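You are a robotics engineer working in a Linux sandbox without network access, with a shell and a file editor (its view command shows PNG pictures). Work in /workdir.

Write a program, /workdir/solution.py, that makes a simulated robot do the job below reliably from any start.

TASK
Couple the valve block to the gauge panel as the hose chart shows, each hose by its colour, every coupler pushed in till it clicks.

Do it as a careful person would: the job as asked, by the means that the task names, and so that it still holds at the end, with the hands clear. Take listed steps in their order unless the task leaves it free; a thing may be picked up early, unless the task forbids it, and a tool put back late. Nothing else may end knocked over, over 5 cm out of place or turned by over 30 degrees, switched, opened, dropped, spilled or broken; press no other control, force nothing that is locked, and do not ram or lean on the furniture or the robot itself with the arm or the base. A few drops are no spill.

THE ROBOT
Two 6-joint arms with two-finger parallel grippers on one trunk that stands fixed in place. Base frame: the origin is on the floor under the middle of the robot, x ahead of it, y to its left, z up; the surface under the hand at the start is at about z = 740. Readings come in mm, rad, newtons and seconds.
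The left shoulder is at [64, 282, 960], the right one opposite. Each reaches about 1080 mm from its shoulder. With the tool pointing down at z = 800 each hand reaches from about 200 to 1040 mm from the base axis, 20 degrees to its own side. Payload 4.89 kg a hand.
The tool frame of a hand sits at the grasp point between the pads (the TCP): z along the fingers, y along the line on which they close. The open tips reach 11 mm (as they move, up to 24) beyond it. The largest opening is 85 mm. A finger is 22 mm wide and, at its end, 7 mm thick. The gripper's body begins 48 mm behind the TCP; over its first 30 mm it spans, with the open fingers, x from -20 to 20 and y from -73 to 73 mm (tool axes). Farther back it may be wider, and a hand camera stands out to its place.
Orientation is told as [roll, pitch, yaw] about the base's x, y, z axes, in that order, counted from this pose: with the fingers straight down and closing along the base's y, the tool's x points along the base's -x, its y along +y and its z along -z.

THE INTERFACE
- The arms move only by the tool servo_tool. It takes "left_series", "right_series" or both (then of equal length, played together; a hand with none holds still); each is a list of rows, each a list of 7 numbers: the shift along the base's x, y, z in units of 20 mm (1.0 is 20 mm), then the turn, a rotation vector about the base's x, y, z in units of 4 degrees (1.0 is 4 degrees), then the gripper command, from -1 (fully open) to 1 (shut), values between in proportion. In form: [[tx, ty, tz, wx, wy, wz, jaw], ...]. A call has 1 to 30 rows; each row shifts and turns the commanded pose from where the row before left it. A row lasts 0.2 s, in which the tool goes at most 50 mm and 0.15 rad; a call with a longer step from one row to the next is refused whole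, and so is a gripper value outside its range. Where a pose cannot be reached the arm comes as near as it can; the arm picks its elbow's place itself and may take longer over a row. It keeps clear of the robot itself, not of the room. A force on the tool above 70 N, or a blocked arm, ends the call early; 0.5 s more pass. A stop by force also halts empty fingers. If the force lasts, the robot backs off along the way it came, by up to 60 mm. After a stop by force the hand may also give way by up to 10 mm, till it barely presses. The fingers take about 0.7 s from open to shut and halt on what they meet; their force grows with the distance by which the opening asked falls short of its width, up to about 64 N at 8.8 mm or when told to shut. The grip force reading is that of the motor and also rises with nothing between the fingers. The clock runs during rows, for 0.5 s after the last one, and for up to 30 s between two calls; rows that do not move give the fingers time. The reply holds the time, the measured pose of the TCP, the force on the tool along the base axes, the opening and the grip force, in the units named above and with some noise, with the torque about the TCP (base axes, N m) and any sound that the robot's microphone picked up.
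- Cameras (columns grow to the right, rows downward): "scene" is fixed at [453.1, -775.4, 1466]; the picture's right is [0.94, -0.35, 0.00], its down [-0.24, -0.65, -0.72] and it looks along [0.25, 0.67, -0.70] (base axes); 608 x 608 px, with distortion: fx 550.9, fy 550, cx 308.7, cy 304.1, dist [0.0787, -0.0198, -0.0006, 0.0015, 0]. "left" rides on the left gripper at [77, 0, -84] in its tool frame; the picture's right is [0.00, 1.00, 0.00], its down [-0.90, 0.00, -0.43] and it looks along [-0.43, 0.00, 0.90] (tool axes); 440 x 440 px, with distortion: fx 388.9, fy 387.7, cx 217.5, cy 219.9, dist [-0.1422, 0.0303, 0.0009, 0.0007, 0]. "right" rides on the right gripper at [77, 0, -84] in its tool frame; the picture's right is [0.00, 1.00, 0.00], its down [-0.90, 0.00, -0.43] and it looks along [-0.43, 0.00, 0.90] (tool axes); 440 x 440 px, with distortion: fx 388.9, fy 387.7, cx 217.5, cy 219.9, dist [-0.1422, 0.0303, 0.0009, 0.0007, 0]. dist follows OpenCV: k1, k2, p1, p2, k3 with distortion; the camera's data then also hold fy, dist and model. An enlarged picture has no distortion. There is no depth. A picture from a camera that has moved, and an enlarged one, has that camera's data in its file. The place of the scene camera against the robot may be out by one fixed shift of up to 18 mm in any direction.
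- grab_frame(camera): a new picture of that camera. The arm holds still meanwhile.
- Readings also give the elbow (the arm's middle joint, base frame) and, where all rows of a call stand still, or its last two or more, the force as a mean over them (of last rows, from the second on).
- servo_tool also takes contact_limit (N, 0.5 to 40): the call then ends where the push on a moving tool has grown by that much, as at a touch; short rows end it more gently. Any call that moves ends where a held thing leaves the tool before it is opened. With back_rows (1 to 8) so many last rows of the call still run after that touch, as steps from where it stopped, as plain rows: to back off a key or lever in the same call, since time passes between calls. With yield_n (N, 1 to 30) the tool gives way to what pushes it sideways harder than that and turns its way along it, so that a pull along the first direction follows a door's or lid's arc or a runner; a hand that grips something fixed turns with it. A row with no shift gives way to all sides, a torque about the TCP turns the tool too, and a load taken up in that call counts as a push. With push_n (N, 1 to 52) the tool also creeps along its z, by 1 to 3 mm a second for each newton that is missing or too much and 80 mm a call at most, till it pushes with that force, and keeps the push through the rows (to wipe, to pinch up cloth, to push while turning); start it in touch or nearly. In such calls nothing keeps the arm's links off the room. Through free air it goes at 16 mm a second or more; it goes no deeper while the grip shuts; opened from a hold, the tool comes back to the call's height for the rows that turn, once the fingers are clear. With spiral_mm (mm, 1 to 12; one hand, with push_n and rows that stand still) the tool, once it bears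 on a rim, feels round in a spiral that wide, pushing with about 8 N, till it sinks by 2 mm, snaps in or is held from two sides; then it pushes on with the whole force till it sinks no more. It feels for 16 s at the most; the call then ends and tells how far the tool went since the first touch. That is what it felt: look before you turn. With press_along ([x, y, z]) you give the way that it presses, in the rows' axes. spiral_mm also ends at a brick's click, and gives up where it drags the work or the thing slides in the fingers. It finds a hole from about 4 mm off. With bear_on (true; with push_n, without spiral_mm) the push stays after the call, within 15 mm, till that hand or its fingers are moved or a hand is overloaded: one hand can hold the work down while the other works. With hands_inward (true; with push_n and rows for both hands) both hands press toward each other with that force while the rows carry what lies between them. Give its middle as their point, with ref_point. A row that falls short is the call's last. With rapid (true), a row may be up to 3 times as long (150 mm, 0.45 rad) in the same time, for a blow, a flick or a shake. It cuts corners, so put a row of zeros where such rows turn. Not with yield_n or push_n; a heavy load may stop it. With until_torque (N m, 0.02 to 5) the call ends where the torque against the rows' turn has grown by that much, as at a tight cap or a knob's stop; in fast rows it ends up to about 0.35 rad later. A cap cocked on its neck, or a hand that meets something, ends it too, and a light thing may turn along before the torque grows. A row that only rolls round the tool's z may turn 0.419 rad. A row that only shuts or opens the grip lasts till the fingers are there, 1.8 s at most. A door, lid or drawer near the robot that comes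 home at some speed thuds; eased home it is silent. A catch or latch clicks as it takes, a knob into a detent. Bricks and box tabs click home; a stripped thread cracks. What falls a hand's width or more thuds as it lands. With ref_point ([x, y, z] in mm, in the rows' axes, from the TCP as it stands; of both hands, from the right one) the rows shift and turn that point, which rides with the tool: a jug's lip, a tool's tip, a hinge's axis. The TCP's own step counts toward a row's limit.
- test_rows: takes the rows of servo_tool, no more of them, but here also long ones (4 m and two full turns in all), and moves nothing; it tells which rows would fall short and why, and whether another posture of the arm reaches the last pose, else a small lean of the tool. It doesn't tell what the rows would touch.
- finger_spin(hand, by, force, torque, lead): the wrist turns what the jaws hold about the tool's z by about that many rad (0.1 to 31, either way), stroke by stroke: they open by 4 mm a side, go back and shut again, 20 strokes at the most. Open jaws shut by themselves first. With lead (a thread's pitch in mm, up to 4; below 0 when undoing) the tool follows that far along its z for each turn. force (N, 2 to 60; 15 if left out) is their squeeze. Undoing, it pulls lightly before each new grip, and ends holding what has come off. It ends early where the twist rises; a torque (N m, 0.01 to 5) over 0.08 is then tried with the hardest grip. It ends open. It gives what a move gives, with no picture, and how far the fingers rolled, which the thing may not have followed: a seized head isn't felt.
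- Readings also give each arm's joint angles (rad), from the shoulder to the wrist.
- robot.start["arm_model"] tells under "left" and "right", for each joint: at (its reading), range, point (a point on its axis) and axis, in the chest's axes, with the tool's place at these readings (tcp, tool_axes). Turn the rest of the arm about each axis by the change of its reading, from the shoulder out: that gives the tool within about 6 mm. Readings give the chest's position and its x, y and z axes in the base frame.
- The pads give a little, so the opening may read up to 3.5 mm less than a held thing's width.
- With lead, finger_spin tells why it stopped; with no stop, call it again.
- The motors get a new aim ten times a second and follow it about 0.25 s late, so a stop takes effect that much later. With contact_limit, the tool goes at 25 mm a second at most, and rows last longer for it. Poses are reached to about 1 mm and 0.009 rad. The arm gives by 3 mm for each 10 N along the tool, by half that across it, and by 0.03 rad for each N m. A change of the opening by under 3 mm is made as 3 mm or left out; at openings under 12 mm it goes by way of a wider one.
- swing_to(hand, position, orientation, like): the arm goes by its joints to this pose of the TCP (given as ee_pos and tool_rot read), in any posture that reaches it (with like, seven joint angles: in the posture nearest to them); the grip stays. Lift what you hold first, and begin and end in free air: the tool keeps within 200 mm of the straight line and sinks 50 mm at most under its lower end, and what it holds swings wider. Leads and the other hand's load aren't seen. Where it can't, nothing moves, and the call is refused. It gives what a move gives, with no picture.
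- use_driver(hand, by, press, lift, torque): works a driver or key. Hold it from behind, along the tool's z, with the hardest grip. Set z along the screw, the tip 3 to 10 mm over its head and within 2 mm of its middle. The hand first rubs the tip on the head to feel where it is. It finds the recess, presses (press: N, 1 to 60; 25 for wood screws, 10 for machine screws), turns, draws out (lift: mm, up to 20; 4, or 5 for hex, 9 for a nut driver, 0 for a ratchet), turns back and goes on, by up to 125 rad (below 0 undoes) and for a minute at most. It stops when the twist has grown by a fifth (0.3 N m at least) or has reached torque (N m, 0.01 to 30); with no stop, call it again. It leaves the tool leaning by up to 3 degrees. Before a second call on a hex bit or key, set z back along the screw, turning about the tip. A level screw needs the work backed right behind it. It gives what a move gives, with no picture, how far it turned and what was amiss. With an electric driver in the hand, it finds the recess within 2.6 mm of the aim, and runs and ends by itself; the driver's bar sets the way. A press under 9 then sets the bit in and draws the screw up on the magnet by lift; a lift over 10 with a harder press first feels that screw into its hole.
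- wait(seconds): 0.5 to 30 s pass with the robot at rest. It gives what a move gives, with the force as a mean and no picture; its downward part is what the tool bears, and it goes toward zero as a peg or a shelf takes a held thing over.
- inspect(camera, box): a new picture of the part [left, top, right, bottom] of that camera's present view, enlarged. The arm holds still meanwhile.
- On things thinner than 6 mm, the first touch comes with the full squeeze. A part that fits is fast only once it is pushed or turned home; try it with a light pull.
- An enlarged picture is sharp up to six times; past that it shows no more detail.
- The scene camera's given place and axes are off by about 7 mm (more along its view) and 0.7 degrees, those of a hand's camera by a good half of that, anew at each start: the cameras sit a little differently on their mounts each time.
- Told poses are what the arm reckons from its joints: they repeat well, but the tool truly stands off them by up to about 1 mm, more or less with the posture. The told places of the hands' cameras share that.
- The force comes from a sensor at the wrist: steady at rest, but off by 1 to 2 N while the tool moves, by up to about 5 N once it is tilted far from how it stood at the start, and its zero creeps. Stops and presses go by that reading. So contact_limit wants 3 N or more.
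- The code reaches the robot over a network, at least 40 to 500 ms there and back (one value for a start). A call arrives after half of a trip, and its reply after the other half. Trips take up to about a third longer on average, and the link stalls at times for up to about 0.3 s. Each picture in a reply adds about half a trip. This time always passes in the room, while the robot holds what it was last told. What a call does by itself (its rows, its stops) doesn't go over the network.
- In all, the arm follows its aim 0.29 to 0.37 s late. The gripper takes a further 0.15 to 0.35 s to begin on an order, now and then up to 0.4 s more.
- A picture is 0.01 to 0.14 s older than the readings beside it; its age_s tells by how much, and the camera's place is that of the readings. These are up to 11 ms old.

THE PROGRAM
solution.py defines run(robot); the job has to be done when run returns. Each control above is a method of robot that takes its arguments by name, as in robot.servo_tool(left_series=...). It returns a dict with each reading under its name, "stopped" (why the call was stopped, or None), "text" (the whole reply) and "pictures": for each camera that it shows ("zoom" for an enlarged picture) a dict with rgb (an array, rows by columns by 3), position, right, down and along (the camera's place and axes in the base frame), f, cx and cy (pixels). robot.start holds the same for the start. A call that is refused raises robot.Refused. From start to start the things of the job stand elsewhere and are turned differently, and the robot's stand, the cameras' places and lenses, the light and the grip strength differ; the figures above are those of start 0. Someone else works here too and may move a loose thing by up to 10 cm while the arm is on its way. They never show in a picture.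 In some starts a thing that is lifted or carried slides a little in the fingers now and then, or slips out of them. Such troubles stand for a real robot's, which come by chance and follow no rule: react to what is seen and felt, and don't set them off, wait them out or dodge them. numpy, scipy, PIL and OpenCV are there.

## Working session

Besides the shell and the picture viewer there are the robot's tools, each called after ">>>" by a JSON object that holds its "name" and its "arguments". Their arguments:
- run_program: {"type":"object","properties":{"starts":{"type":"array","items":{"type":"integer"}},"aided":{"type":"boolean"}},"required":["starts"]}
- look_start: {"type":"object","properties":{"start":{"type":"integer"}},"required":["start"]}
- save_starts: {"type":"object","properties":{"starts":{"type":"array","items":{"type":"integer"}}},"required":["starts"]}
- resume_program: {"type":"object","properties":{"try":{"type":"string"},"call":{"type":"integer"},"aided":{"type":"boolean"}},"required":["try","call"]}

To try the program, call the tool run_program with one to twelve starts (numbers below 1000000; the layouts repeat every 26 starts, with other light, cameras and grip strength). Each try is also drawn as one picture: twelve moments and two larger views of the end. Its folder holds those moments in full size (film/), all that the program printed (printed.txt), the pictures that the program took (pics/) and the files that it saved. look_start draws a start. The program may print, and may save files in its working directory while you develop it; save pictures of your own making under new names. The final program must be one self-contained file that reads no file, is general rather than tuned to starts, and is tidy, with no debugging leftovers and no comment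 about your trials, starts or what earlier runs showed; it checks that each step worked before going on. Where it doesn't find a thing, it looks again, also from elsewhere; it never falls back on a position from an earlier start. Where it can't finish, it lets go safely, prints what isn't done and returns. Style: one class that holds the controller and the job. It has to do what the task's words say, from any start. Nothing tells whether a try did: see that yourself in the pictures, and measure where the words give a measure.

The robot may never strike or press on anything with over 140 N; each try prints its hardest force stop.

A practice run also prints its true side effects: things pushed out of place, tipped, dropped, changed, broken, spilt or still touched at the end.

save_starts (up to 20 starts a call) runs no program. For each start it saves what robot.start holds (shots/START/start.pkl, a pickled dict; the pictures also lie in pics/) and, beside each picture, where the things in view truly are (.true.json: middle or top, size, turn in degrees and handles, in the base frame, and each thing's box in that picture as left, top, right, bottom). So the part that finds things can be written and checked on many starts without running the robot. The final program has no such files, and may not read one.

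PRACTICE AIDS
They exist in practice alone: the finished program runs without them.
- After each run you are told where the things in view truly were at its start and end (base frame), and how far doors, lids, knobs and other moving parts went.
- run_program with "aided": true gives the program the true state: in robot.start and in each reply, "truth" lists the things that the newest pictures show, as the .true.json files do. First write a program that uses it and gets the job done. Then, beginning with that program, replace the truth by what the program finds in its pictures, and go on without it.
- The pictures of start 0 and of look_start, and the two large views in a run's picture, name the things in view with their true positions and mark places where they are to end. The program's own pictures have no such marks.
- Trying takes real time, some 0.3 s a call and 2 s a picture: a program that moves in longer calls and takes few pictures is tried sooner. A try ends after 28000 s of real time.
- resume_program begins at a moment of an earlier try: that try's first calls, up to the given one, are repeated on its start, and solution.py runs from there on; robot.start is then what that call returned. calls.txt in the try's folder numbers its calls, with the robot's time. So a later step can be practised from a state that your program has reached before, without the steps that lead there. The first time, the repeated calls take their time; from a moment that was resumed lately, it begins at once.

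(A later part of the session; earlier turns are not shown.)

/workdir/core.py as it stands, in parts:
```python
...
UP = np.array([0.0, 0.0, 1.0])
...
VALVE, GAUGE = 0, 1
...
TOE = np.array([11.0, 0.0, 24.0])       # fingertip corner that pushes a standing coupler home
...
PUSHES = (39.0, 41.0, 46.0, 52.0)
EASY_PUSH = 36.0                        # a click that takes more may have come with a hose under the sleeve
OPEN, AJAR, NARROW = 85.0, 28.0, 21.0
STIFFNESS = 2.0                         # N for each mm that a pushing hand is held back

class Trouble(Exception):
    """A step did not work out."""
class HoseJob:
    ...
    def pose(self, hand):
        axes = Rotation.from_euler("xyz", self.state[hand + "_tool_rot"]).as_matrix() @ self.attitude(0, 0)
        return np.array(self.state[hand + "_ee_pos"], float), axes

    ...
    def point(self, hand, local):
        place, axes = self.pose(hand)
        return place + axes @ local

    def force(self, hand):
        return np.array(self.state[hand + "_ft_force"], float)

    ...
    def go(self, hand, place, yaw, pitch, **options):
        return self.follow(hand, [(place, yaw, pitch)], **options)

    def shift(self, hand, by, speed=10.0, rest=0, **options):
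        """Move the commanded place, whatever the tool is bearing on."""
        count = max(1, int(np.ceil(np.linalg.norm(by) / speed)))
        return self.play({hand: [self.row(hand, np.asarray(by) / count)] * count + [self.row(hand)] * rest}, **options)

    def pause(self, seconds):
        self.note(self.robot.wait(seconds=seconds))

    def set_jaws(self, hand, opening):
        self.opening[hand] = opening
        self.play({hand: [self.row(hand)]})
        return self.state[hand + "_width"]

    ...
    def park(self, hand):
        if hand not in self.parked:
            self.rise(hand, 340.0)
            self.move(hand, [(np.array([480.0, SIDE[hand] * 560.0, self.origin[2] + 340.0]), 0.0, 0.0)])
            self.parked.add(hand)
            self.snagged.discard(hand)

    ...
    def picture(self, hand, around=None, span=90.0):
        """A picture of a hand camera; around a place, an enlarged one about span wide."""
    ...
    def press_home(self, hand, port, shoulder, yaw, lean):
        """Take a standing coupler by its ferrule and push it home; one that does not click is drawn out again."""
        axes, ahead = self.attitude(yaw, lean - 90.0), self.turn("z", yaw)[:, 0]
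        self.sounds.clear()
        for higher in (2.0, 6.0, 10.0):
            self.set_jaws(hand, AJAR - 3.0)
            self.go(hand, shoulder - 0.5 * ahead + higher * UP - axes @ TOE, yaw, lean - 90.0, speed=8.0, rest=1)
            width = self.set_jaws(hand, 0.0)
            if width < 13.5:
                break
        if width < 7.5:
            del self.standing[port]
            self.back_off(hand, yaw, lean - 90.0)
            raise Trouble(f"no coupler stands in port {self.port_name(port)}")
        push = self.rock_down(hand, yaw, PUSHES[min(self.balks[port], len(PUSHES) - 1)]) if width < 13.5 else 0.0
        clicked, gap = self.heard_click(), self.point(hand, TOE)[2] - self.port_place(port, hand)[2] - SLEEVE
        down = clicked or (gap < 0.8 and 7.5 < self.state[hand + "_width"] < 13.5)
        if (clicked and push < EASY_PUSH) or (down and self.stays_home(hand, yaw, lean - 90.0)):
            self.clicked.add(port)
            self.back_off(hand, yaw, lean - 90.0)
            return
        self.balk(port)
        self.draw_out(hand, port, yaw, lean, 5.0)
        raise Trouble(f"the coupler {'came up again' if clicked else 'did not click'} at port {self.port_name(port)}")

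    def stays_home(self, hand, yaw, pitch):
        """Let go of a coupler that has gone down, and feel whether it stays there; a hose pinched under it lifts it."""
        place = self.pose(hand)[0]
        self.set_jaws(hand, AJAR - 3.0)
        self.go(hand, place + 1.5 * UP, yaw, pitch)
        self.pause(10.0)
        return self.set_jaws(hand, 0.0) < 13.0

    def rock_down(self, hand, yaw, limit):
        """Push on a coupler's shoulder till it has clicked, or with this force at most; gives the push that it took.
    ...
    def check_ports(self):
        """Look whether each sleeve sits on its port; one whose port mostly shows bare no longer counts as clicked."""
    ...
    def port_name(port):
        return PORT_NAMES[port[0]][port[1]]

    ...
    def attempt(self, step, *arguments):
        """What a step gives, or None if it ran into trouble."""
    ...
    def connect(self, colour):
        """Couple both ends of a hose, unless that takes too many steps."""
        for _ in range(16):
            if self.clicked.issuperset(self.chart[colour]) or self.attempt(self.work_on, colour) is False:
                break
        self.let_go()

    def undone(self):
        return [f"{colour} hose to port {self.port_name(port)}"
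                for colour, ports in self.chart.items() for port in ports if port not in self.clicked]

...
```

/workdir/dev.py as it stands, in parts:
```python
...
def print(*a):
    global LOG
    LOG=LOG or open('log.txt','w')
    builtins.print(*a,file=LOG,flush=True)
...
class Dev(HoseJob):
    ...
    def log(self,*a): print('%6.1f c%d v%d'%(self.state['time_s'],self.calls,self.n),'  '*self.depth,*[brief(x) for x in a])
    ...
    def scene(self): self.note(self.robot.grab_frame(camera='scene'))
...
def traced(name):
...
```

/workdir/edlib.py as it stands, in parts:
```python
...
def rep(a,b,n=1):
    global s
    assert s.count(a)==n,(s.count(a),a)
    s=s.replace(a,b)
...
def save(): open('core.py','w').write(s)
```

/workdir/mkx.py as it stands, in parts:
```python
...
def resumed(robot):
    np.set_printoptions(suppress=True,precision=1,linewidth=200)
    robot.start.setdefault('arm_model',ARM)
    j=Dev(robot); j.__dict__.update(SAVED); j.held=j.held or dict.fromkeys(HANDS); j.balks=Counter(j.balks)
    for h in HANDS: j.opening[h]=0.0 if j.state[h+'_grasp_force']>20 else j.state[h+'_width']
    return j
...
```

```bash
cd /workdir && cp core.py core_v7a.py && cat edlib.py && cat > ed20.py <<'EOF'
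from edlib import *
rep('''EASY_PUSH = 36.0                        # a click that takes more may have come with a hose under the sleeve
''','''EASY_PUSH = 36.0                        # a click that takes more may have come with a hose under the sleeve
LIGHT_PULL = 14.0                       # what a coupler must stand if its click is in doubt
''')
rep('''        push = self.rock_down(hand, yaw, PUSHES[min(self.balks[port], len(PUSHES) - 1)]) if width < 13.5 else 0.0
''','''        idle, limit = self.force(hand), PUSHES[min(self.balks[port], len(PUSHES) - 1)]
        push = self.rock_down(hand, yaw, limit) if width < 13.5 else 0.0
''')
rep('''(down and self.stays_home(hand, yaw, lean - 90.0))''','''(down and self.holds_fast(hand, idle))''')
rep('''        raise Trouble(f"the coupler {'came up again' if clicked else 'did not click'} at port {self.port_name(port)}")
''','''        raise Trouble(f"the coupler {'did not hold' if down else 'did not click'} at port {self.port_name(port)}")
''')
rep('''    def stays_home(self, hand, yaw, pitch):
        """Let go of a coupler that has gone down, and feel whether it stays there; a hose pinched under it lifts it."""
        place = self.pose(hand)[0]
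        self.set_jaws(hand, AJAR - 3.0)
        self.go(hand, place + 1.5 * UP, yaw, pitch)
        self.pause(10.0)
        return self.set_jaws(hand, 0.0) < 13.0
''','''    def holds_fast(self, hand, idle):
        """Try a coupler that has gone down with a light pull; with a hose pinched under its sleeve it comes up again."""
        height = self.point(hand, TOE)[2]
        for _ in range(14):
            self.shift(hand, 1.5 * UP, rest=1)
            pull = (idle - self.force(hand))[2]
            if self.point(hand, TOE)[2] > height + 4.0:
                break
            if pull > LIGHT_PULL:
                self.shift(hand, -pull / STIFFNESS * UP)
                return True
        return False
''')
save()
EOF
python ed20.py && cat > exp.py <<'EOF'
def setup(robot):
    j=resumed(robot)
    j.standing={p:c for c in ('orange','yellow','black') for p in j.chart[c]}; j.standing[(VALVE,3)]='green'
    j.clicked=set(j.standing); j.busy='left'; j.parked=set()
    return j
def green(j):
    j.picture('left'); j.scene()
    j.log('truth',*[np.array(x['centre']) for x in j.state.get('truth') or [] if x['name']=='green coupler'])
for _n in ('holds_fast','lift_hose','rock_down'): traced(_n)
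def run(robot):
    j=setup(robot); port=(GAUGE,1); hand='left'
    try:
        j.standing[port]='green'; j.balks[port]=3
        j.attempt(j.press_home,hand,port,j.point(hand,TOE)-2*UP,-10.0,57.0)
        j.connect('green'); green(j); j.log(str(j.undone()))
        for p in ((0,3),(0,2),(1,1),(0,5)):
            j.log('RECHECK',p); j.clicked.discard(p); j.connect(j.standing[p])
        j.check_ports(); j.log(str(j.undone())); j.park('left'); j.park('right')
    except Exception: print(traceback.format_exc())
    j.log('END')
CAP=2600
EOF
python mkx.py runs/034_start178/recon.pkl exp.py && python -c "import ast;ast.parse(open('solution.py').read())"
```

```text
import re
s=open('core.py').read()
def rep(a,b,n=1):
    global s
    assert s.count(a)==n,(s.count(a),a)
    s=s.replace(a,b)
def method(name,new):
    global s
    m=re.search(r'    def %s\(self.*?(?=\n    (def |@static|# ---)|\n\n\ndef run)'%name,s,re.S)
    s=s[:m.start()]+new.strip('\n')+'\n'+s[m.end():]
def save(): open('core.py','w').write(s)
```

>>> {"name": "resume_program", "arguments": {"try": "034_start178", "call": 538, "aided": true}}

```text
start 178: the program ran to its end; ended at 1497 s after 212 calls; force stops 0; side effects: none; picture: runs/040_start178/film.png
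truly, at the start (base frame, mm): red test hose middle [885.0, -201.0, 745.0]; red coupler middle [733.0, -233.0, 748.0], turned -74.0 degrees; red coupler middle [754.0, -281.0, 748.0], turned -67.0 degrees; blue test hose middle [880.0, 534.0, 743.0]; blue coupler middle [729.0, 515.0, 748.0], turned -75.0 degrees; blue coupler middle [739.0, 477.0, 748.0], turned -75.0 degrees; yellow test hose middle [909.0, 298.0, 743.0]; yellow coupler middle [759.0, 321.0, 748.0], turned -96.0 degrees; yellow coupler middle [755.0, 281.0, 748.0], turned -96.0 degrees; green test hose middle [790.0, -310.0, 743.0]; green coupler middle [639.0, -344.0, 748.0], turned -58.0 degrees; green coupler middle [660.0, -377.0, 748.0], turned -54.0 degrees; black test hose middle [728.0, 340.0, 744.0]; black coupler middle [668.0, 291.0, 748.0], turned -128.0 degrees; black coupler middle [644.0, 260.0, 748.0], turned -128.0 degrees; orange test hose middle [857.0, -196.0, 745.0]
truly, at the end (base frame, mm): red test hose middle [824.0, -152.0, 744.0]; red coupler middle [680.0, -200.0, 748.0], turned -65.0 degrees; red coupler middle [688.0, -222.0, 748.0], turned -67.0 degrees; blue test hose middle [880.0, 534.0, 743.0]; blue coupler middle [729.0, 515.0, 748.0], turned -75.0 degrees; blue coupler middle [739.0, 477.0, 748.0], turned -75.0 degrees; yellow test hose middle [888.0, 101.0, 847.0]; yellow coupler middle [886.0, -11.0, 804.0], turned 59.0 degrees; yellow coupler middle [748.0, 93.0, 812.0], turned -88.0 degrees; green test hose middle [897.0, 51.0, 855.0]; green coupler middle [748.0, 47.0, 812.0], turned -83.0 degrees; green coupler middle [886.0, 150.0, 805.0], turned 87.0 degrees; black test hose middle [884.0, 25.0, 851.0]; black coupler middle [886.0, -65.0, 804.0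], turned -103.0 degrees; black coupler middle [748.0, 1.0, 812.0], turned 145.0 degrees; orange test hose middle [882.0, -56.0, 897.0]
```

```bash
cd /workdir && cp solution_final_v6b.py solution.py; cut -c1-170 runs/040_start178/log.txt | head -260
```

```text
1107.4 c0 v0  > press_home left (1 1) [884.6 150.4 823.8] -10.0 57.0
1108.3 c1 v0    . [-0.6 -0.2 35.8] [-10.  -33.2] [-0.3  0.8  0.4] 25.6
1109.5 c2 v0    . [-0.6 -0.1 35.9] [-10.  -33.2] [-0.4  0.6  0.2] 25.6
1110.9 c3 v0    . [-1.1  0.4 35.8] [-10.1 -33. ] [-0.6 -0.6  0.6] 9.2
1112.8 c4 v0      . [-0.8 -0.3 35.2] [-10.  -34.1] [-0.2 -0.8 21.5] 9.2
1114.7 c5 v0      . [-1.1 -0.6 33.7] [-10.2 -34.1] [-1.7 -0.6 24.8] 9.2
1116.6 c6 v0      . [ 0.1 -0.8 33.2] [-10.1 -34.6] [ 0.6  0.1 27.1] 9.2
1118.5 c7 v0      . [-0.9 -0.4 31.5] [-10.1 -34.4] [-1.7  0.1 28.8] 9.2
1120.4 c8 v0      . [ 0.3 -0.5 30.8] [-10.  -34.8] [ 1.  -1.1 32.1] 9.2
1122.3 c9 v0      . [-1.5 -0.4 30.2] [-10.  -34.2] [-4.4  1.8 36.1] 9.2
1124.2 c10 v0      . [-0.5 -0.4 30.2] [-10.  -34.7] [-3.  -0.3 39.1] 9.2
1126.1 c11 v0      . [-1.2 -0.6 30. ] [-10.  -34.5] [-4.5  0.6 43.2] 9.2
1128.0 c12 v0      . [-0.3 -0.8 29.4] [-10.  -34.8] [-5.9  0.4 45.3] 9.2
1128.0 c13 v0      HEARD snap
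1129.9 c13 v0      . [-1.2 -0.5 27.2] [-10.  -34.9] [-4.3 -0.4 46.5] 9.2
1131.2 c14 v0      . [-0.7 -0.6 27.5] [-10.1 -33.4] [-1.8  0.6  8.6] 9.2
1131.2 c14 v0    < rock_down 45.9 cpu 0.06
1132.3 c15 v0      . [-0.6 -0.6 28. ] [-10.1 -33.3] [-1.   0.5  8.2] 9.2
1133.4 c16 v0      . [-0.7 -0.5 27.9] [-10.1 -33.2] [-0.7  0.2  5.9] 9.2
1134.5 c17 v0      . [-0.6 -0.5 28.2] [-10.  -33.1] [-0.6  0.4  4.8] 9.2
1135.5 c18 v0      . [-0.6 -0.4 28.2] [-10.  -33.1] [0.4 0.4 1.3] 9.2
1137.5 c19 v0      . [-0.8 -0.4 31.2] [-10. -33.] [-0.2 -1.2  0.3] 9.2
1138.7 c20 v0      . [-0.7 -0.4 31.2] [-10.  -32.9] [ 0.  -0.3  0.2] 9.2
1139.8 c21 v0      . [-0.7 -0.2 31.3] [-10.1 -33. ] [ 0.5 -1.9  0.4] 9.2
1140.8 c22 v0      . [-1.  -0.1 32.5] [-10.1 -32.7] [-1.3  0.2 -0.8] 9.2
1140.8 c22 v0    < holds_fast False cpu 0.02
1140.8 c22 v0    > draw_out left (1 1) -10.0 57.0 5.0
1143.0 c23 v0      . [-1.   0.5 33.8] [-10.  -32.9] [-0.4  0.5  0.5] 24.8
1145.1 c24 v0      . [-11.8   1.8   7.9] [-10.  -32.9] [-0.6  0.7  1.1] 24.8
1146.4 c25 v0      . [-11.8   1.8   8.1] [-10.  -32.9] [-0.5  0.3  1.5] 16.8
1147.9 c26 v0      . [-11.6   1.8   8.2] [-10.  -32.6] [-1.4  1.  -8.7] 16.8
1147.9 c27 v0      HEARD pop
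1149.4 c27 v0      . [-11.3   2.   16.3] [-10.  -33.1] [0.6 0.6 0.6] 16.8
1150.9 c28 v0      . [-11.5   2.   20. ] [-10.1 -33.1] [ 0.1  1.1 -0.2] 16.8
1152.4 c29 v0      . [-11.8   2.5  24.1] [-10. -33.] [-0.9  0.3  0.7] 16.8
1161.5 c30 v0      . [-11.6   2.4 234. ] [-10.1 -33. ] [0.6 0.2 0.5] 16.8
Trouble: the coupler did not hold at port 2
1161.5 c30 v0  > recover
1166.2 c32 v0  > work_on green
1166.2 c32 v0    > clear_port left (1 1)
1197.5 c39 v0      < lift_hose False cpu 0.06
1227.6 c47 v0      < lift_hose True cpu 0.07
1227.6 c48 v0  < work_on True cpu 0.18
1227.6 c48 v0  > work_on green
1227.6 c48 v0    > plug left (1 1)
1239.3 c53 v1      < sleeve_front -1.25 cpu 0.03
1239.3 c53 v1      inhand [-0.3  0.5  1.3] 3 w 16.1
1249.0 c57 v1        . [-0.  -0.2 -9.1] [-10.1 -33.7] [ 0.6 -0.3  2.7] 16.1
1250.1 c58 v1          . [-0.1 -0.2 -9.1] [-10.5 -33.2] [-0.9 -5.5  1. ] 16.1
1251.2 c59 v1          . [-0.  -0.2 -9.1] [-10.  -33.2] [1.4 5.  1.5] 16.1
1252.1 c60 v1          . [-0.  -0.2 -9.1] [-10.1 -33.2] [0.  0.8 1.6] 16.1
1252.1 c60 v1        < held_sideways True cpu 0.01
1252.1 c60 v1      < enter_bore True cpu 0.02
1252.1 c60 v1      > press_home left (1 1) [885.2 150.5 821.7] -10 57.0
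1253.4 c61 v1        . [-11.7   1.9   7. ] [-10.1 -33.5] [-0.6  0.1  1.3] 24.4
1255.1 c62 v1        . [-1.   0.8 33. ] [-10.1 -33.2] [-0.7  0.9 -0.6] 24.4
1256.6 c63 v1        . [-0.7  0.  34.4] [-10.1 -32.9] [0.6 2.1 1.1] 9.2
1256.6 c64 v1          HEARD snap
1258.5 c64 v1          . [-1.1  0.4 30.1] [-10.  -33.7] [-1.1  2.5 19.1] 9.2
1260.3 c65 v1          . [-1.7  0.1 29.3] [-10.1 -33.6] [-3.3  2.1 22.6] 9.2
1261.5 c66 v1          . [-1.4  0.2 29.2] [-10.1 -32.9] [-3.6  2.1  5.3] 9.2
1261.5 c66 v1        < rock_down 18.0 cpu 0.02
1263.2 c67 v1        . [-1.4  0.3 29.1] [-10.1 -32.9] [-0.3  1.   0.9] 26.4
1264.7 c68 v1        . [-30.    5.3  53.3] [-10.1 -32.9] [ 0.3 -0.1  0.4] 26.4
1266.2 c69 v1        . [-67.8  11.6 112.3] [-10.1 -32.9] [-0.2  0.5  0.8] 26.4
1266.2 c70 v1  < work_on True cpu 0.19
1266.2 c72 v2  truth [886. 151. 804.]
1266.2 c72 v2  ['red hose to port 3', 'red hose to port P', 'blue hose to port 1', 'blue hose to port T']
1266.2 c72 v2  RECHECK (0 3)
1266.2 c72 v2  > work_on green
1266.2 c72 v2    > press_again (0 3)
1277.7 c75 v2      > press_home left (0 3) [747.9  45.8 825.1] 0 50
1278.6 c76 v2        . [-31.7  -0.6  58.1] [  0.3 -40.1] [0.1 0.3 1.4] 26.4
1280.7 c77 v2        . [-1.3  0.  29.4] [ -0.2 -40.2] [0.  1.1 1.1] 26.4
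1282.2 c78 v2        . [-1.3  0.2 29.3] [ -0.1 -40.2] [0.  1.5 1.2] 9.2
1284.1 c79 v2          . [-1.3  0.2 29.3] [  0.  -41.5] [-0.2  4.7 27.6] 9.2
1286.0 c80 v2          . [-1.2  0.3 29.1] [  0.  -41.7] [-2.7  4.1 30.8] 9.2
1287.9 c81 v2          . [-0.5  0.3 26.9] [  0.1 -41.8] [-0.3  5.8 30.3] 9.2
1289.8 c82 v2          . [-0.7  0.4 26.8] [ -0.2 -41.7] [-1.2  5.7 35.9] 9.2
1291.7 c83 v2          . [-0.7  0.5 26.7] [ -0.1 -41.8] [-1.3  6.2 39.7] 9.2
1293.6 c84 v2          . [-0.7  0.5 26.7] [ -0. -42.] [-1.8  5.7 42.6] 9.2
1294.9 c85 v2          . [-0.6  0.5 26.7] [ -0.2 -40.4] [-2.3  3.8  8.4] 9.2
1294.9 c85 v2        < rock_down 41.4 cpu 0.03
1296.0 c86 v2          . [-0.7  0.5 26.9] [ -0.2 -40.2] [-2.   3.3  5.2] 9.2
1297.1 c87 v2          . [-0.6  0.6 26.9] [ -0.2 -40.1] [-0.1  0.9  3.6] 9.2
1298.2 c88 v2          . [-0.6  0.5 26.9] [ -0.3 -40. ] [-1.4  2.6  1.1] 9.2
1299.3 c89 v2          . [-0.6  0.5 26.9] [ -0.3 -40. ] [2.2 1.3 1. ] 9.2
1300.4 c90 v2          . [-0.5  0.6 26.9] [ -0.3 -39.7] [-1.6  0.5 -7.1] 9.2
1301.5 c91 v2          . [-0.5  0.6 27.1] [ -0.4 -39.5] [ -1.6   1.6 -12.5] 9.2
1302.6 c92 v2          . [-0.4  0.6 27.2] [ -0.3 -39.3] [ -2.3   1.4 -18.6] 9.2
1303.5 c93 v2          . [-0.4  0.5 27.1] [ -0.3 -39.8] [-5.3  3.3  1.2] 9.2
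1303.5 c93 v2        < holds_fast True cpu 0.02
1305.2 c94 v2        . [-0.1  0.5 27.6] [ -0.3 -39.7] [-0.7  0.6  0.9] 25.6
1306.7 c95 v2        . [-34.   -0.   47.1] [  0.2 -40.2] [-0.2  0.2  0.6] 25.6
1308.2 c96 v2        . [-78.1   0.8 100.4] [  0.2 -40.3] [-0.3  0.4  0.6] 25.6
1308.2 c97 v2  < work_on True cpu 0.12
1308.2 c97 v2  RECHECK (0 2)
1308.2 c97 v2  > work_on yellow
1308.2 c97 v2    > press_again (0 2)
1311.3 c99 v2      > press_home left (0 2) [747.6  91.8 825.1] 0 50
1312.2 c100 v2        . [-32.6  -0.2  59. ] [  0.3 -40.1] [-0.4  0.4  1.1] 25.6
1314.3 c101 v2        . [-0.4 -0.1 29.9] [ -0.2 -40.2] [-1.   0.2  1. ] 25.6
1315.8 c102 v2        . [-0.4 -0.1 30. ] [ -0.2 -40.2] [-0.9  0.3  1.4] 9.2
1317.7 c103 v2          . [-0.4  0.3 29.7] [  0.2 -41.3] [-0.1  3.5 28.9] 9.2
1319.6 c104 v2          . [-0.   0.2 27.5] [  0.1 -41.4] [-0.5  4.  31. ] 9.2
1321.6 c105 v2          . [ 0.1  0.2 27. ] [  0.2 -41.6] [-0.2  5.4 32. ] 9.2
1323.5 c106 v2          . [ 0.   0.5 27. ] [  0.2 -41.6] [-1.   6.7 38. ] 9.2
1325.4 c107 v2          . [ 0.2  0.5 26.9] [  0.1 -41.8] [-0.5  5.6 40.9] 9.2
1326.5 c108 v2          . [ 0.5  0.5 27. ] [ -0.  -40.4] [0.9 3.6 5.4] 9.2
1326.5 c108 v2        < rock_down 39.5 cpu 0.02
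1327.6 c109 v2          . [ 0.5  0.5 27. ] [  0.  -40.3] [0.  3.8 3.9] 9.2
1328.7 c110 v2          . [ 0.5  0.5 27. ] [  0.  -40.2] [2.2 1.6 1.6] 9.2
1329.8 c111 v2          . [ 0.5  0.5 27. ] [ -0. -40.] [0.5 3.4 1.4] 9.2
1330.9 c112 v2          . [ 0.4  0.4 27. ] [ -0. -40.] [ 2.2  1.1 -2.5] 9.2
1332.0 c113 v2          . [ 0.4  0.5 27. ] [ -0.1 -39.9] [ 2.7  0.9 -4.6] 9.2
1333.0 c114 v2          . [ 0.3  0.5 27. ] [ -0.1 -39.8] [ 2.8  0.5 -6.5] 9.2
1334.2 c115 v2          . [ 0.3  0.3 27.1] [ -0.1 -39.5] [  2.    1.9 -10.4] 9.2
1334.2 c116 v2          HEARD pop
1336.1 c116 v2          . [-0.4  0.  37.1] [  0.  -40.2] [0.  4.4 3.2] 9.2
1336.1 c116 v2        < holds_fast False cpu 0.02
1336.1 c116 v2        > draw_out left (0 2) 0 50 5.0
1338.7 c117 v2          . [ 0.8  0.3 38.2] [  0. -40.] [-0.1 -0.2  0.4] 25.2
1341.0 c118 v2          . [-10.4  -0.5   5.5] [ -0.  -39.8] [-0.1  0.2  1.2] 25.2
1342.3 c119 v2          . [-10.4  -0.    5.7] [  0.1 -39.8] [0.1 2.6 1.6] 16.1
1343.8 c120 v2          . [-10.4  -1.5   9. ] [ -0.  -39.8] [0.2 0.6 1.2] 16.1
1345.3 c121 v2          . [-10.4  -1.3  13.3] [ -0.  -39.8] [-0.8  0.4  1.1] 16.1
1346.8 c122 v2          . [-10.5  -1.5  16.9] [  0.  -39.8] [-0.4  0.2  0.6] 16.1
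1348.3 c123 v2          . [-10.5  -1.3  21. ] [  0.  -39.8] [-0.2  0.7  0. ] 16.1
1357.2 c124 v2          . [-10.5  -1.  227.8] [ -0.  -39.8] [-0.7  0.1  0.5] 16.1
Trouble: the coupler did not hold at port A
1357.2 c125 v2  > recover
1357.2 c125 v2  > work_on yellow
1357.2 c125 v2    > plug left (0 2)
1361.0 c128 v3      < sleeve_front -4.8 cpu 0.02
1361.0 c128 v3      inhand [-0.3  0.6  0.8] 1 w 16.1
1370.5 c132 v3        . [-0.1  0.3 -8. ] [ -0.3 -40.2] [0.4 0.3 2.3] 16.1
1371.6 c133 v3          . [-0.1  0.4 -8.1] [ -0.5 -40.1] [ 0.7 -4.9  1.4] 16.1
1372.7 c134 v3          . [-0.1  0.3 -8.1] [  0.  -40.1] [-0.9  5.9  1.7] 16.1
1373.6 c135 v3          . [-0.1  0.4 -8. ] [ -0.1 -40.1] [-0.3  1.3  1.4] 16.1
1373.6 c135 v3        < held_sideways True cpu 0.01
1373.6 c135 v3      < enter_bore True cpu 0.01
1373.6 c135 v3      > press_home left (0 2) [747.6  92.2 830.8] 0 50
1374.9 c136 v3        . [-10.5   0.3   1. ] [ -0.2 -39.8] [-0.5  0.1  0.9] 24.4
1376.8 c137 v3        . [-0.8 -0.1 34.8] [ -0.2 -39.8] [-0.8  0.4  0.9] 24.4
1378.3 c138 v3        . [-0.8 -0.2 34.8] [ -0.2 -39.8] [-0.6  0.   0.7] 9.2
1378.3 c139 v3          HEARD snap
1380.2 c139 v3          . [-1.1  0.3 29.8] [ -0.1 -41.1] [ 0.5  1.  19.2] 9.2
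1382.1 c140 v3          . [-1.5  0.3 29.6] [ -0.1 -41.1] [-2.5  2.8 23.1] 9.2
1383.2 c141 v3          . [-1.1  0.1 29.7] [ -0.1 -40. ] [-3.4  1.1  3.6] 9.2
1383.2 c141 v3        < rock_down 18.5 cpu 0.01
1384.5 c142 v3        . [-0.1  0.6 28.7] [ -0.1 -40. ] [-1.  -0.2  0.5] 25.9
1386.0 c143 v3        . [-32.7   0.2  51. ] [ -0. -40.] [-0.1  0.   0.6] 25.9
1387.4 c144 v3        . [-78.4   0.2 104.8] [ -0.2 -40. ] [-1.  -0.2  0.7] 25.9
1387.4 c145 v3  < work_on True cpu 0.13
1387.4 c145 v3  RECHECK (1 1)
1387.4 c145 v3  > work_on green
1387.4 c145 v3    > press_again (1 1)
1391.0 c147 v3      > press_home left (1 1) [885.2 150.7 817.1] -10 50
1391.9 c148 v3        . [-32.7   5.7  58.2] [ -9.8 -40.2] [0.  0.3 1. ] 25.9
1394.0 c149 v3        . [ 0.4 -0.2 29.2] [-10.1 -40.2] [-0.4  0.4  0.9] 25.9
1395.7 c150 v3        . [ 0.5  0.9 29.2] [-10.  -40.2] [0.  2.4 1.2] 9.2
1397.5 c151 v3          . [ 0.5  0.6 28.9] [-10.  -41.4] [-0.4  2.2 24.4] 9.2
1399.4 c152 v3          . [ 0.5  0.2 28.7] [-10.  -41.6] [ 0.   1.8 27. ] 9.2
1401.3 c153 v3          . [ 1.5 -0.5 28.1] [-10.  -41.9] [ 1.   2.2 30.5] 9.2
1403.2 c154 v3          . [ 1.1 -0.5 28. ] [-10.1 -42. ] [ 0.7  0.5 33.6] 9.2
1405.1 c155 v3          . [ 1.5 -0.4 27.5] [-10.  -42.2] [ 1.9  1.8 35.9] 9.2
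1407.0 c156 v3          . [ 1.3 -0.3 27.1] [-10.  -42.4] [ 1.4  0.8 40.1] 9.2
1408.9 c157 v3          . [ 1.5 -0.3 27.1] [ -9.9 -42.4] [ 0.7  2.  43.1] 9.2
1410.8 c158 v3          . [ 1.7 -0.2 26.9] [-10.  -42.8] [ 1.5  2.1 48.8] 9.2
1412.7 c159 v3          . [ 1.8 -0.3 26.8] [-10.  -42.9] [-0.8  3.  51.2] 9.2
1414.6 c160 v3          . [ 1.8 -0.3 26.9] [-10.  -43.3] [-0.5  3.1 54.4] 9.2
1415.9 c161 v3          . [ 1.4 -0.3 26.8] [-10.  -41.1] [ 0.8  2.1 12.9] 9.2
1415.9 c161 v3        < rock_down 53.2 cpu 0.06
1417.0 c162 v3          . [ 1.4 -0.2 26.8] [-10.  -40.9] [0.9 2.1 9.5] 9.2
1418.1 c163 v3          . [ 1.5 -0.2 26.8] [-10.  -40.9] [0.6 2.  8. ] 9.2
1419.2 c164 v3          . [ 1.4 -0.3 26.8] [ -9.9 -40.7] [1.  1.8 4.7] 9.2
1420.3 c165 v3          . [ 1.4 -0.3 26.8] [ -9.9 -40.6] [1.3 1.8 3.3] 9.2
1421.4 c166 v3          . [ 1.4 -0.3 26.8] [-10.  -40.5] [1.8 1.7 1. ] 9.2
1422.5 c167 v3          . [ 1.4 -0.4 26.8] [-10.1 -40.4] [2.1 1.7 0.8] 9.2
1423.6 c168 v3          . [ 1.4 -0.4 26.9] [-10.  -40.2] [2.6 1.4 0.9] 9.2
1424.8 c169 v3          . [ 1.4 -0.4 26.9] [-10.  -40.2] [ 2.7  1.  -0.7] 9.2
1425.9 c170 v3          . [ 1.  -0.3 27. ] [-10.1 -40.1] [ 3.8 -0.7 -3.9] 9.2
1427.0 c171 v3          . [ 1.  -0.3 26.9] [-10. -40.] [ 3.   0.9 -5.6] 9.2
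1428.1 c172 v3          . [ 0.9 -0.4 27. ] [-10.1 -39.8] [ 3.3  1.  -9. ] 9.2
1429.2 c173 v3          . [ 0.8 -0.4 27.1] [-10.  -39.8] [  3.5   1.1 -10.8] 9.2
1430.3 c174 v3          . [ 0.8 -0.4 27.1] [-10.  -39.7] [  3.6   1.  -13.6] 9.2
1431.2 c175 v3          . [ 0.5 -0.4 27.1] [ -9.9 -40. ] [ 1.1  1.8 -1.9] 9.2
1431.2 c175 v3        < holds_fast True cpu 0.06
1432.5 c176 v3        . [ 0.8 -0.6 31.7] [-10.  -40.3] [-0.2  0.4  0.7] 25.6
1434.0 c177 v3        . [-32.3   5.4  53.6] [ -9.9 -40. ] [0.4 0.5 0.4] 25.6
1435.6 c178 v3        . [-76.4  13.6 107.2] [ -9.9 -40. ] [-0.5 -0.5  0.4] 25.6
1435.6 c179 v3  < work_on True cpu 0.19
1435.6 c179 v3  RECHECK (0 5)
1435.6 c179 v3  > work_on orange
1435.6 c179 v3    > press_again (0 5)
1451.9 c183 v3      > press_home right (0 5) [747.9 -45.4 822.7] 0 50
1452.9 c184 v3        . [-32.8   0.1  59.3] [  0.2 -40. ] [-0.9 -0.9  0.4] 24.8
1455.0 c185 v3        . [ 0.4  0.3 28.7] [ -0.2 -39.7] [-0.9 -1.3  0.2] 24.8
1456.5 c186 v3        . [ 0.4  0.2 28.7] [ -0.2 -39.7] [-0.6 -1.7  0.2] 9.2
1458.4 c187 v3          . [ 0.2 -0.2 28.5] [ -0.4 -40.9] [ 0.  -4.7 24.3] 9.2
1460.3 c188 v3          . [ 0.3 -0.2 28. ] [ -0.3 -41.1] [-1.6 -5.5 29.3] 9.2
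1462.2 c189 v3          . [ 0.6 -0.2 28.1] [ -0.4 -41.4] [-2.5 -5.7 33.3] 9.2
1464.1 c190 v3          . [ 0.3 -0.3 28. ] [ -0.5 -41.6] [-1.1 -6.9 36.6] 9.2
1466.0 c191 v3          . [ 0.5 -0.2 27.8] [ -0.5 -41.6] [-2.4 -7.3 40.6] 9.2
1467.3 c192 v3          . [ 0.5 -0.3 27.8] [ -0.2 -40.1] [-0.9 -1.7  5.3] 9.2
1467.3 c192 v3        < rock_down 40.4 cpu 0.02
1468.4 c193 v3          . [ 0.5 -0.3 27.8] [ -0.3 -40. ] [-0.9 -1.3  3.3] 9.2
1469.5 c194 v3          . [ 0.4 -0.3 27.8] [ -0.1 -39.8] [-0.5 -1.1 -0.2] 9.2
1471.5 c195 v3          . [ 0.6 -0.3 27.8] [ -0.1 -39.6] [-2.  -0.9 -2. ] 9.2
1472.5 c196 v3          . [ 0.7 -0.3 27.8] [ -0.1 -39.4] [-3.5 -0.8 -8.4] 9.2
1473.6 c197 v3          . [ 0.7 -0.3 27.8] [ -0.2 -39.4] [ -1.1  -1.4 -12.4] 9.2
1474.7 c198 v3          . [ 0.8 -0.4 27.9] [ -0.1 -39.2] [ -2.5   0.3 -18.7] 9.2
1475.6 c199 v3          . [ 1.4 -0.2 28.1] [ -0.3 -39.9] [-4.4 -2.6 -0.8] 9.2
1475.6 c199 v3        < holds_fast True cpu 0.02
1477.8 c200 v3        . [-0.   0.4 24.2] [ -0.3 -39.9] [-0.3 -1.3 -0.3] 26.4
1479.3 c201 v3        . [-32.6   0.1  46.9] [  0.2 -39.9] [-0.1 -1.  -0.6] 26.4
1480.8 c202 v3        . [-77.9  -0.2 100. ] [  0.3 -39.9] [-0.1 -1.  -0.5] 26.4
1480.8 c203 v3  < work_on True cpu 0.11
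1490.2 c210 v6  doubtful set()
1490.2 c210 v6  ['red hose to port 3', 'red hose to port P', 'blue hose to port 1', 'blue hose to port T']
1496.5 c212 v6  END
```

```bash
cd /workdir && cat > ed21.py <<'EOF'
from edlib import *
rep('''LIGHT_PULL = 14.0                       #''','''LIGHT_PULL = 7.0                        #''')
rep('''        for _ in range(14):
            self.shift(hand, 1.5 * UP, rest=1)
            pull''','''        for _ in range(16):
            self.shift(hand, 1.2 * UP, rest=1)
            pull''')
rep('''height + 4.0:''','''height + 3.0:''')
save()
EOF
python ed21.py; grep -v "  \. \[" runs/039_start178/log.txt | cut -c1-230 | sed -n 20,170p
```

```text
1258.2 c56 v1      < enter_bore True cpu 0.02
1258.2 c56 v1      > press_home left (1 1) [885.1 150.2 822.6] -10 57.0
1262.6 c60 v1          HEARD snap
1267.5 c62 v1        < rock_down 18.9 cpu 0.01
1272.2 c66 v1  < work_on True cpu 0.16
1272.2 c68 v2  truth [886. 151. 804.]
1272.2 c68 v2  ['red hose to port 3', 'red hose to port P', 'blue hose to port 1', 'blue hose to port T']
1272.2 c68 v2  RECHECK (0 3)
1272.2 c68 v2  > work_on green
1272.2 c68 v2    > press_again (0 3)
1283.8 c71 v2      > press_home left (0 3) [747.9  45.8 825.1] 0 50
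1301.0 c81 v2        < rock_down 43.1 cpu 0.03
1303.6 c83 v2          swinging
1315.4 c85 v2        < stays_home False cpu 0.01
1315.4 c85 v2        > draw_out left (0 3) 0 50 5.0
1327.8 c94 v2          HEARD pop
Trouble: the coupler did not click at port B
1339.7 c96 v2  > recover
1339.7 c96 v2  > work_on green
1339.7 c96 v2    > plug left (0 3)
1343.4 c99 v3      < sleeve_front None cpu 0.02
1343.4 c99 v3      inhand [12.7  0.6 -0.9] 3 w 16.1
1360.0 c104 v3        !! ['the left tool went since the first touch: [-5.4, -2.7, -7.7]', 'stopped in row 2 (left hand): it sank and bears again, or is held from two sides; the commanded pose is now the measured one']
1363.0 c107 v3        < held_sideways False cpu 0.01
1363.0 c107 v3      < enter_bore False cpu 0.03
1364.3 c108 v3      > sweep_mouth left [730.5  45.8 838.4] 0 -40.0 [1. 0. 0.]
1377.9 c117 v3        < held_sideways False cpu 0.01
1395.2 c118 v3        !! ['the left tool went since the first touch: [-4.9, 4.1, -2.3]']
1395.2 c118 v3      < enter_bore False cpu 0.05
1396.5 c119 v3      > sweep_mouth left [730.5  45.8 838.4] 0 -40.0 [0. 1. 0.]
1410.3 c128 v3        < held_sideways False cpu 0.01
1415.4 c129 v3        !! ['the left tool went since the first touch: [-5.2, -0.6, -5.7]', 'stopped in row 2 (left hand): it sank and bears again, or is held from two sides; the commanded pose is now the measured one']
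1418.5 c132 v3        < held_sideways False cpu 0.01
1418.5 c132 v3      < enter_bore False cpu 0.04
Trouble: the bore of port B was not found
1428.2 c135 v3  > recover
1428.2 c135 v3  > work_on green
1428.2 c135 v3    > lay_down left
1446.2 c140 v3  < work_on True cpu 0.06
1446.2 c140 v3  > work_on green
1501.5 c169 v13      err [-2.8 -1.6 -0.6] 50.9 66
1501.5 c169 v13      rig [-76. 217.  13.] 8 -10
1501.5 c169 v13    < examine {green [671.2 286.4 753.4] -9.5 7.9 2.3 False} cpu 0.98
1501.5 c169 v13    > pick left {green [671.2 286.4 753.4] -9.5 7.9 2.3 False} 35
1518.2 c177 v14  < work_on True cpu 3.2
1518.2 c177 v14  > work_on green
1518.2 c177 v14    > clear_port left (0 3)
1550.0 c184 v14      < lift_hose False cpu 0.03
1577.3 c190 v14      < lift_hose False cpu 0.04
1577.3 c191 v14  < work_on True cpu 0.12
1577.3 c191 v14  > work_on green
1577.3 c191 v14    > plug left (0 3)
1588.3 c196 v15      < sleeve_front 10.5 cpu 0.02
1588.3 c196 v15      inhand [-13.8   0.8  -1. ] 13 w 17.2
1597.5 c200 v15      < enter_bore False cpu 0.01
1598.8 c201 v15      > sweep_mouth left [729.1  45.8 844.9] 0 -55.0 [1. 0. 0.]
1610.0 c207 v15      < enter_bore False cpu 0.01
1611.3 c208 v15      > sweep_mouth left [729.1  45.8 844.9] 0 -55.0 [0. 1. 0.]
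1622.7 c214 v15      < enter_bore False cpu 0.01
Trouble: the bore of port B was not found
1632.6 c217 v15  > recover
1632.6 c217 v15  > work_on green
1632.6 c217 v15    > lay_down left
1650.7 c222 v15  < work_on True cpu 0.05
1650.7 c222 v15  > work_on green
1661.7 c224 v15    HEARD thud
1676.6 c235 v21      err [ 1.6 -0.5  0.6] -179.8 90
1676.6 c235 v21      rig [ 47. 260.   8.] -164 0
1676.6 c235 v21    < examine {green [793.6 329.5 748.6] 0.00 -163.8 -0.80 True} cpu 0.82
1707.7 c249 v25    > unplug (1 1)
1715.2 c252 v25      > draw_out left (1 1) -10 50 1.00
1724.0 c258 v25        HEARD pop
1736.6 c261 v25  < work_on True cpu 2.7
1736.6 c261 v25  > work_on green
1736.6 c261 v25    > hoist left
1779.4 c267 v27      < find_rider None cpu 0.05
1779.4 c267 v27    < hoist (green [677.  314.  900.6]) cpu 0.14
1779.4 c267 v27    > take_hanging right green [677.  314.  900.6]
1780.5 c269 v28      hang True [-35.  -29.   -3.6] [-105.1  216.2  156.4] 29
1780.5 c270 v29      hang True [-16.8  -6.7  22.9] [-104.1  216.2  156.4] 29
1781.8 c272 v30      hang True [-17.8  -8.7  22.9] [-105.1  214.2  156.4] 29
1781.8 c272 v30      swinging
1787.4 c274 v31      hang True [-17.8  -8.7  22.9] [-105.1  214.2  156.4] 29
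1788.6 c276 v32      hang True [-17.8  -8.7  22.9] [-105.1  214.2  156.4] 29
1789.8 c278 v33      hang True [-17.8  -8.7  22.9] [-105.1  214.2  156.4] 29
1791.0 c280 v34      hang True [-17.8  -8.7  22.9] [-105.1  214.2  156.4] 29
1793.3 c282 v35      hang True [-17.8  -8.7  22.9] [-105.1  214.2  156.4] 29
1793.3 c283 v36      hang True [ -1.1 -16.7  15.3] [-105.1  214.2  156.4] 29
1793.3 c283 v36      hangfit (-60.5 -6.0) [-0.8  0.4 -2.5] [-105.1  214.2  156.4] 29
1793.3 c283 v36      < hanging_grasp None cpu 0.01
Trouble: the hanging end of the green hose was not within reach
1793.3 c284 v36  > recover
1797.3 c286 v36  > work_on green
1797.3 c286 v36    > hoist left
1821.9 c293 v38      < find_rider None cpu 0.05
1821.9 c293 v38    < hoist (green [677.  314.  900.6]) cpu 0.12
1821.9 c293 v38    > take_hanging right green [677.  314.  900.6]
1822.9 c295 v39      hang True [-46.    8.   -2.6] [-115.9  253.2  157.4] 29
1822.9 c296 v40      hang True [-12.   -9.5  18. ] [-115.9  254.2  157.4] 29
1824.2 c298 v41      hang True [-12.   -9.5  18. ] [-115.9  254.2  157.4] 29
1825.4 c300 v42      hang True [-12.   -9.5  18. ] [-115.9  254.2  157.4] 29
1826.6 c302 v43      hang True [-12.   -9.5  18. ] [-115.9  254.2  157.4] 29
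1829.1 c304 v44      hang True [-12.   -9.5  18. ] [-115.9  254.2  157.4] 29
1829.1 c305 v45      hang True [  0.9 -14.1  14.1] [-115.9  254.2  157.4] 29
1829.1 c305 v45      hangfit (-60.2 -54.9) [-1.4  0.2 -1.6] [-115.9  254.2  157.4] 29
1829.1 c305 v45      < hanging_grasp (([622.5 306.4 909.9] 41.9 -36.4 29.6) 57.0) cpu 0.02
1843.5 c311 v45  < work_on True cpu 0.83
1843.5 c311 v45  > work_on green
1843.5 c311 v45    > plug right (1 1)
1848.9 c314 v46      < sleeve_front -0.25 cpu 0.02
1848.9 c314 v46      inhand [-2.4  0.2  0.4] 0 w 16.1
1861.2 c321 v46        < held_sideways True cpu 0.01
1861.2 c321 v46      < enter_bore True cpu 0.02
1861.2 c321 v46      > press_home right (1 1) [885.8 150.1 821.7] 0 57.0
1875.3 c330 v46          HEARD snap
1880.2 c332 v46        < rock_down 28.6 cpu 0.05
1884.8 c336 v46  < work_on True cpu 0.20
1884.8 c336 v46  > work_on green
1884.8 c336 v46    > clear_port left (0 3)
1925.3 c344 v46      < lift_hose False cpu 0.03
1954.2 c350 v46      < lift_hose False cpu 0.03
1954.2 c351 v46  < work_on True cpu 0.12
1954.2 c351 v46  > work_on green
1954.2 c351 v46    > plug left (0 3)
1965.3 c356 v47      < sleeve_front 0.50 cpu 0.02
1965.3 c356 v47      inhand [0.8 0.3 1. ] 3 w 16.1
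1977.5 c363 v47        < held_sideways True cpu 0.01
1977.5 c363 v47      < enter_bore True cpu 0.02
1977.5 c363 v47      > press_home left (0 3) [747.9  46.4 832.1] 0 50
2002.3 c377 v47        < rock_down 52.2 cpu 0.06
2002.3 c377 v47        > draw_out left (0 3) 0 50 5.0
Trouble: the coupler did not click at port B
2022.7 c386 v47  > recover
2022.7 c386 v47  > work_on green
2022.7 c386 v47    > clear_port left (0 3)
2052.2 c392 v47      < lift_hose False cpu 0.03
2079.4 c398 v47      < lift_hose False cpu 0.03
2079.4 c399 v47  < work_on True cpu 0.10
2079.4 c399 v47  > work_on green
2079.4 c399 v47    > plug left (0 3)
2090.6 c404 v48      < sleeve_front 2.00 cpu 0.02
2090.6 c404 v48      inhand [0.3 0.  0.5] 1 w 16.1
2100.0 c410 v48        < held_sideways True cpu 0.01
2100.0 c410 v48      < enter_bore True cpu 0.01
2100.0 c410 v48      > press_home left (0 3) [747.9  46.6 830.5] 0 50
2104.7 c414 v48          HEARD snap
2109.6 c416 v48        < rock_down 19.4 cpu 0.01
2114.5 c420 v48  < work_on True cpu 0.14
2114.5 c420 v48  RECHECK (0 2)
2114.5 c420 v48  > work_on yellow
2114.5 c420 v48    > press_again (0 2)
```

```bash
cd /workdir && sed -n 330,420p core.py
```

```text
            return
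        if abs(y) > 330.0 or not (self.standing or self.held[hand]):
            return self.move(hand, [(self.at_height(place, height), *angles)])
        for aside in ((0, 0, 0), (70, 0, 0), (-70, 0, 0), (0, 90, 0), (0, -90, 0)):
            foot = place + self.turn("z", angles[0]) @ aside
            if any(aside):
                here = self.pose(hand)[0]
                slack = max(self.to_rig(here)[2] - 90.0, z)
                self.follow(hand, [(self.at_height(spot, slack), *angles) for spot in (here, foot)], contact_limit=12.0)
            if self.go(hand, self.at_height(foot, height), *angles, contact_limit=12.0):
                return
            self.snagged.add(hand)
            if not self.state["stopped"]:
                break
        raise Trouble(f"the {hand} hand is caught")

    def travel(self, hand, place, yaw, pitch):
        """Take an empty hand to a pose by way of the free air over the bench and the hoses."""
        self.take_over(hand)
        start, height = self.pose(hand)[0], 340.0 if self.standing else 200.0
        near = np.linalg.norm(place - start) < 160.0 and np.hypot(*self.wrap(np.subtract(self.angles(hand), (yaw, pitch)))) < 60.0
        if near and self.to_rig([start, place])[:, 2].min() > 150.0:
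            return self.move(hand, [(place, yaw, pitch)])
        self.rise(hand, height)
        self.move(hand, [(self.at_height(place, max(height, self.to_rig(place)[2])), yaw, pitch), (place, yaw, pitch)])

    def park(self, hand):
        if hand not in self.parked:
            self.rise(hand, 340.0)
            self.move(hand, [(np.array([480.0, SIDE[hand] * 560.0, self.origin[2] + 340.0]), 0.0, 0.0)])
            self.parked.add(hand)
            self.snagged.discard(hand)

    def take_over(self, hand):
        """Get the other arm out of the way, unless it holds a hose."""
        if not self.held[OTHER[hand]]:
            self.park(OTHER[hand])
        self.parked.discard(hand)
        self.busy = hand

    # ------------------------------------------------------------------ cameras

    def picture(self, hand, around=None, span=90.0):
        """A picture of a hand camera; around a place, an enlarged one about span wide."""
        if around is None:
            shot = self.note(self.robot.grab_frame(camera=hand))["pictures"][hand]
        else:
            whole = around[0]
            middle = self.project(whole, around[1])[0]
            half = np.clip(span / 2 * whole["K"][0, 0] / np.linalg.norm(around[1] - whole["origin"]), 40, 200)
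            middle = np.clip(middle, half, whole["rgb"].shape[0] - half)
            box = [int(v) for v in np.r_[middle - half, middle + half]]
            shot = self.note(self.robot.inspect(camera=hand, box=box))["pictures"]["zoom"]
        view = {"hand": hand, "rgb": shot["rgb"].astype(np.float32), "tool": self.pose(hand),
                "opening": self.state[hand + "_width"], "lens": np.array(shot.get("dist", np.zeros(5)), float),
                "K": np.array([[shot["f"], 0, shot["cx"]], [0, shot.get("fy", shot["f"]), shot["cy"]], [0, 0, 1.0]]),
                "told": (np.array(shot["position"], float), np.array([shot["right"], shot["down"], shot["along"]]))}
        return self.mounted(view, self.mount[hand])

    @staticmethod
    def mounted(view, mount):
        """The view with its camera's place and axes corrected for the way it sits on its mount."""
        origin, axes = view["told"]
        axes = Rotation.from_rotvec(mount[3:], degrees=True).as_matrix() @ axes
        return {**view, "origin": origin - mount[:3] @ axes, "axes": axes}

    @staticmethod
    def project(view, points):
        local = (np.reshape(points, (-1, 3)) - view["origin"]) @ view["axes"].T
        x, y = np.clip(local[:, :2] / np.maximum(local[:, 2:], 1.0), -1.5, 1.5).T
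        k1, k2, p1, p2, k3 = view["lens"]
        r2 = x * x + y * y
        scale = 1 + r2 * (k1 + r2 * (k2 + r2 * k3))
        bent = np.c_[x * scale + 2 * p1 * x * y + p2 * (r2 + 2 * x * x), y * scale + p1 * (r2 + 2 * y * y) + 2 * p2 * x * y]
        return bent * np.diag(view["K"])[:2] + view["K"][:2, 2]

    @staticmethod
    def straighten(view, pixels):
        """Pixels as directions in the camera's axes, with a depth of one."""
        flat = cv2.undistortPointsIter(np.asarray(pixels, float).reshape(-1, 1, 2), view["K"], view["lens"],
                                       None, None, (cv2.TERM_CRITERIA_COUNT, 20, 0)).reshape(-1, 2)
        return np.c_[flat, np.ones(len(flat))]

    @staticmethod
    def on_level(view, directions, level):
        rays = directions @ view["axes"]
        return view["origin"] + rays * ((level - view["origin"][2]) / np.minimum(rays[:, 2], -1e-3))[:, None]

    def vantage(self, hand, target, distance, yaw, pitch=CAMERA_TILT, aside=0.0):
        """A pose in reach that has the camera look at the target, as near to this attitude as may be."""
        heading = self.heading(hand, target)
```

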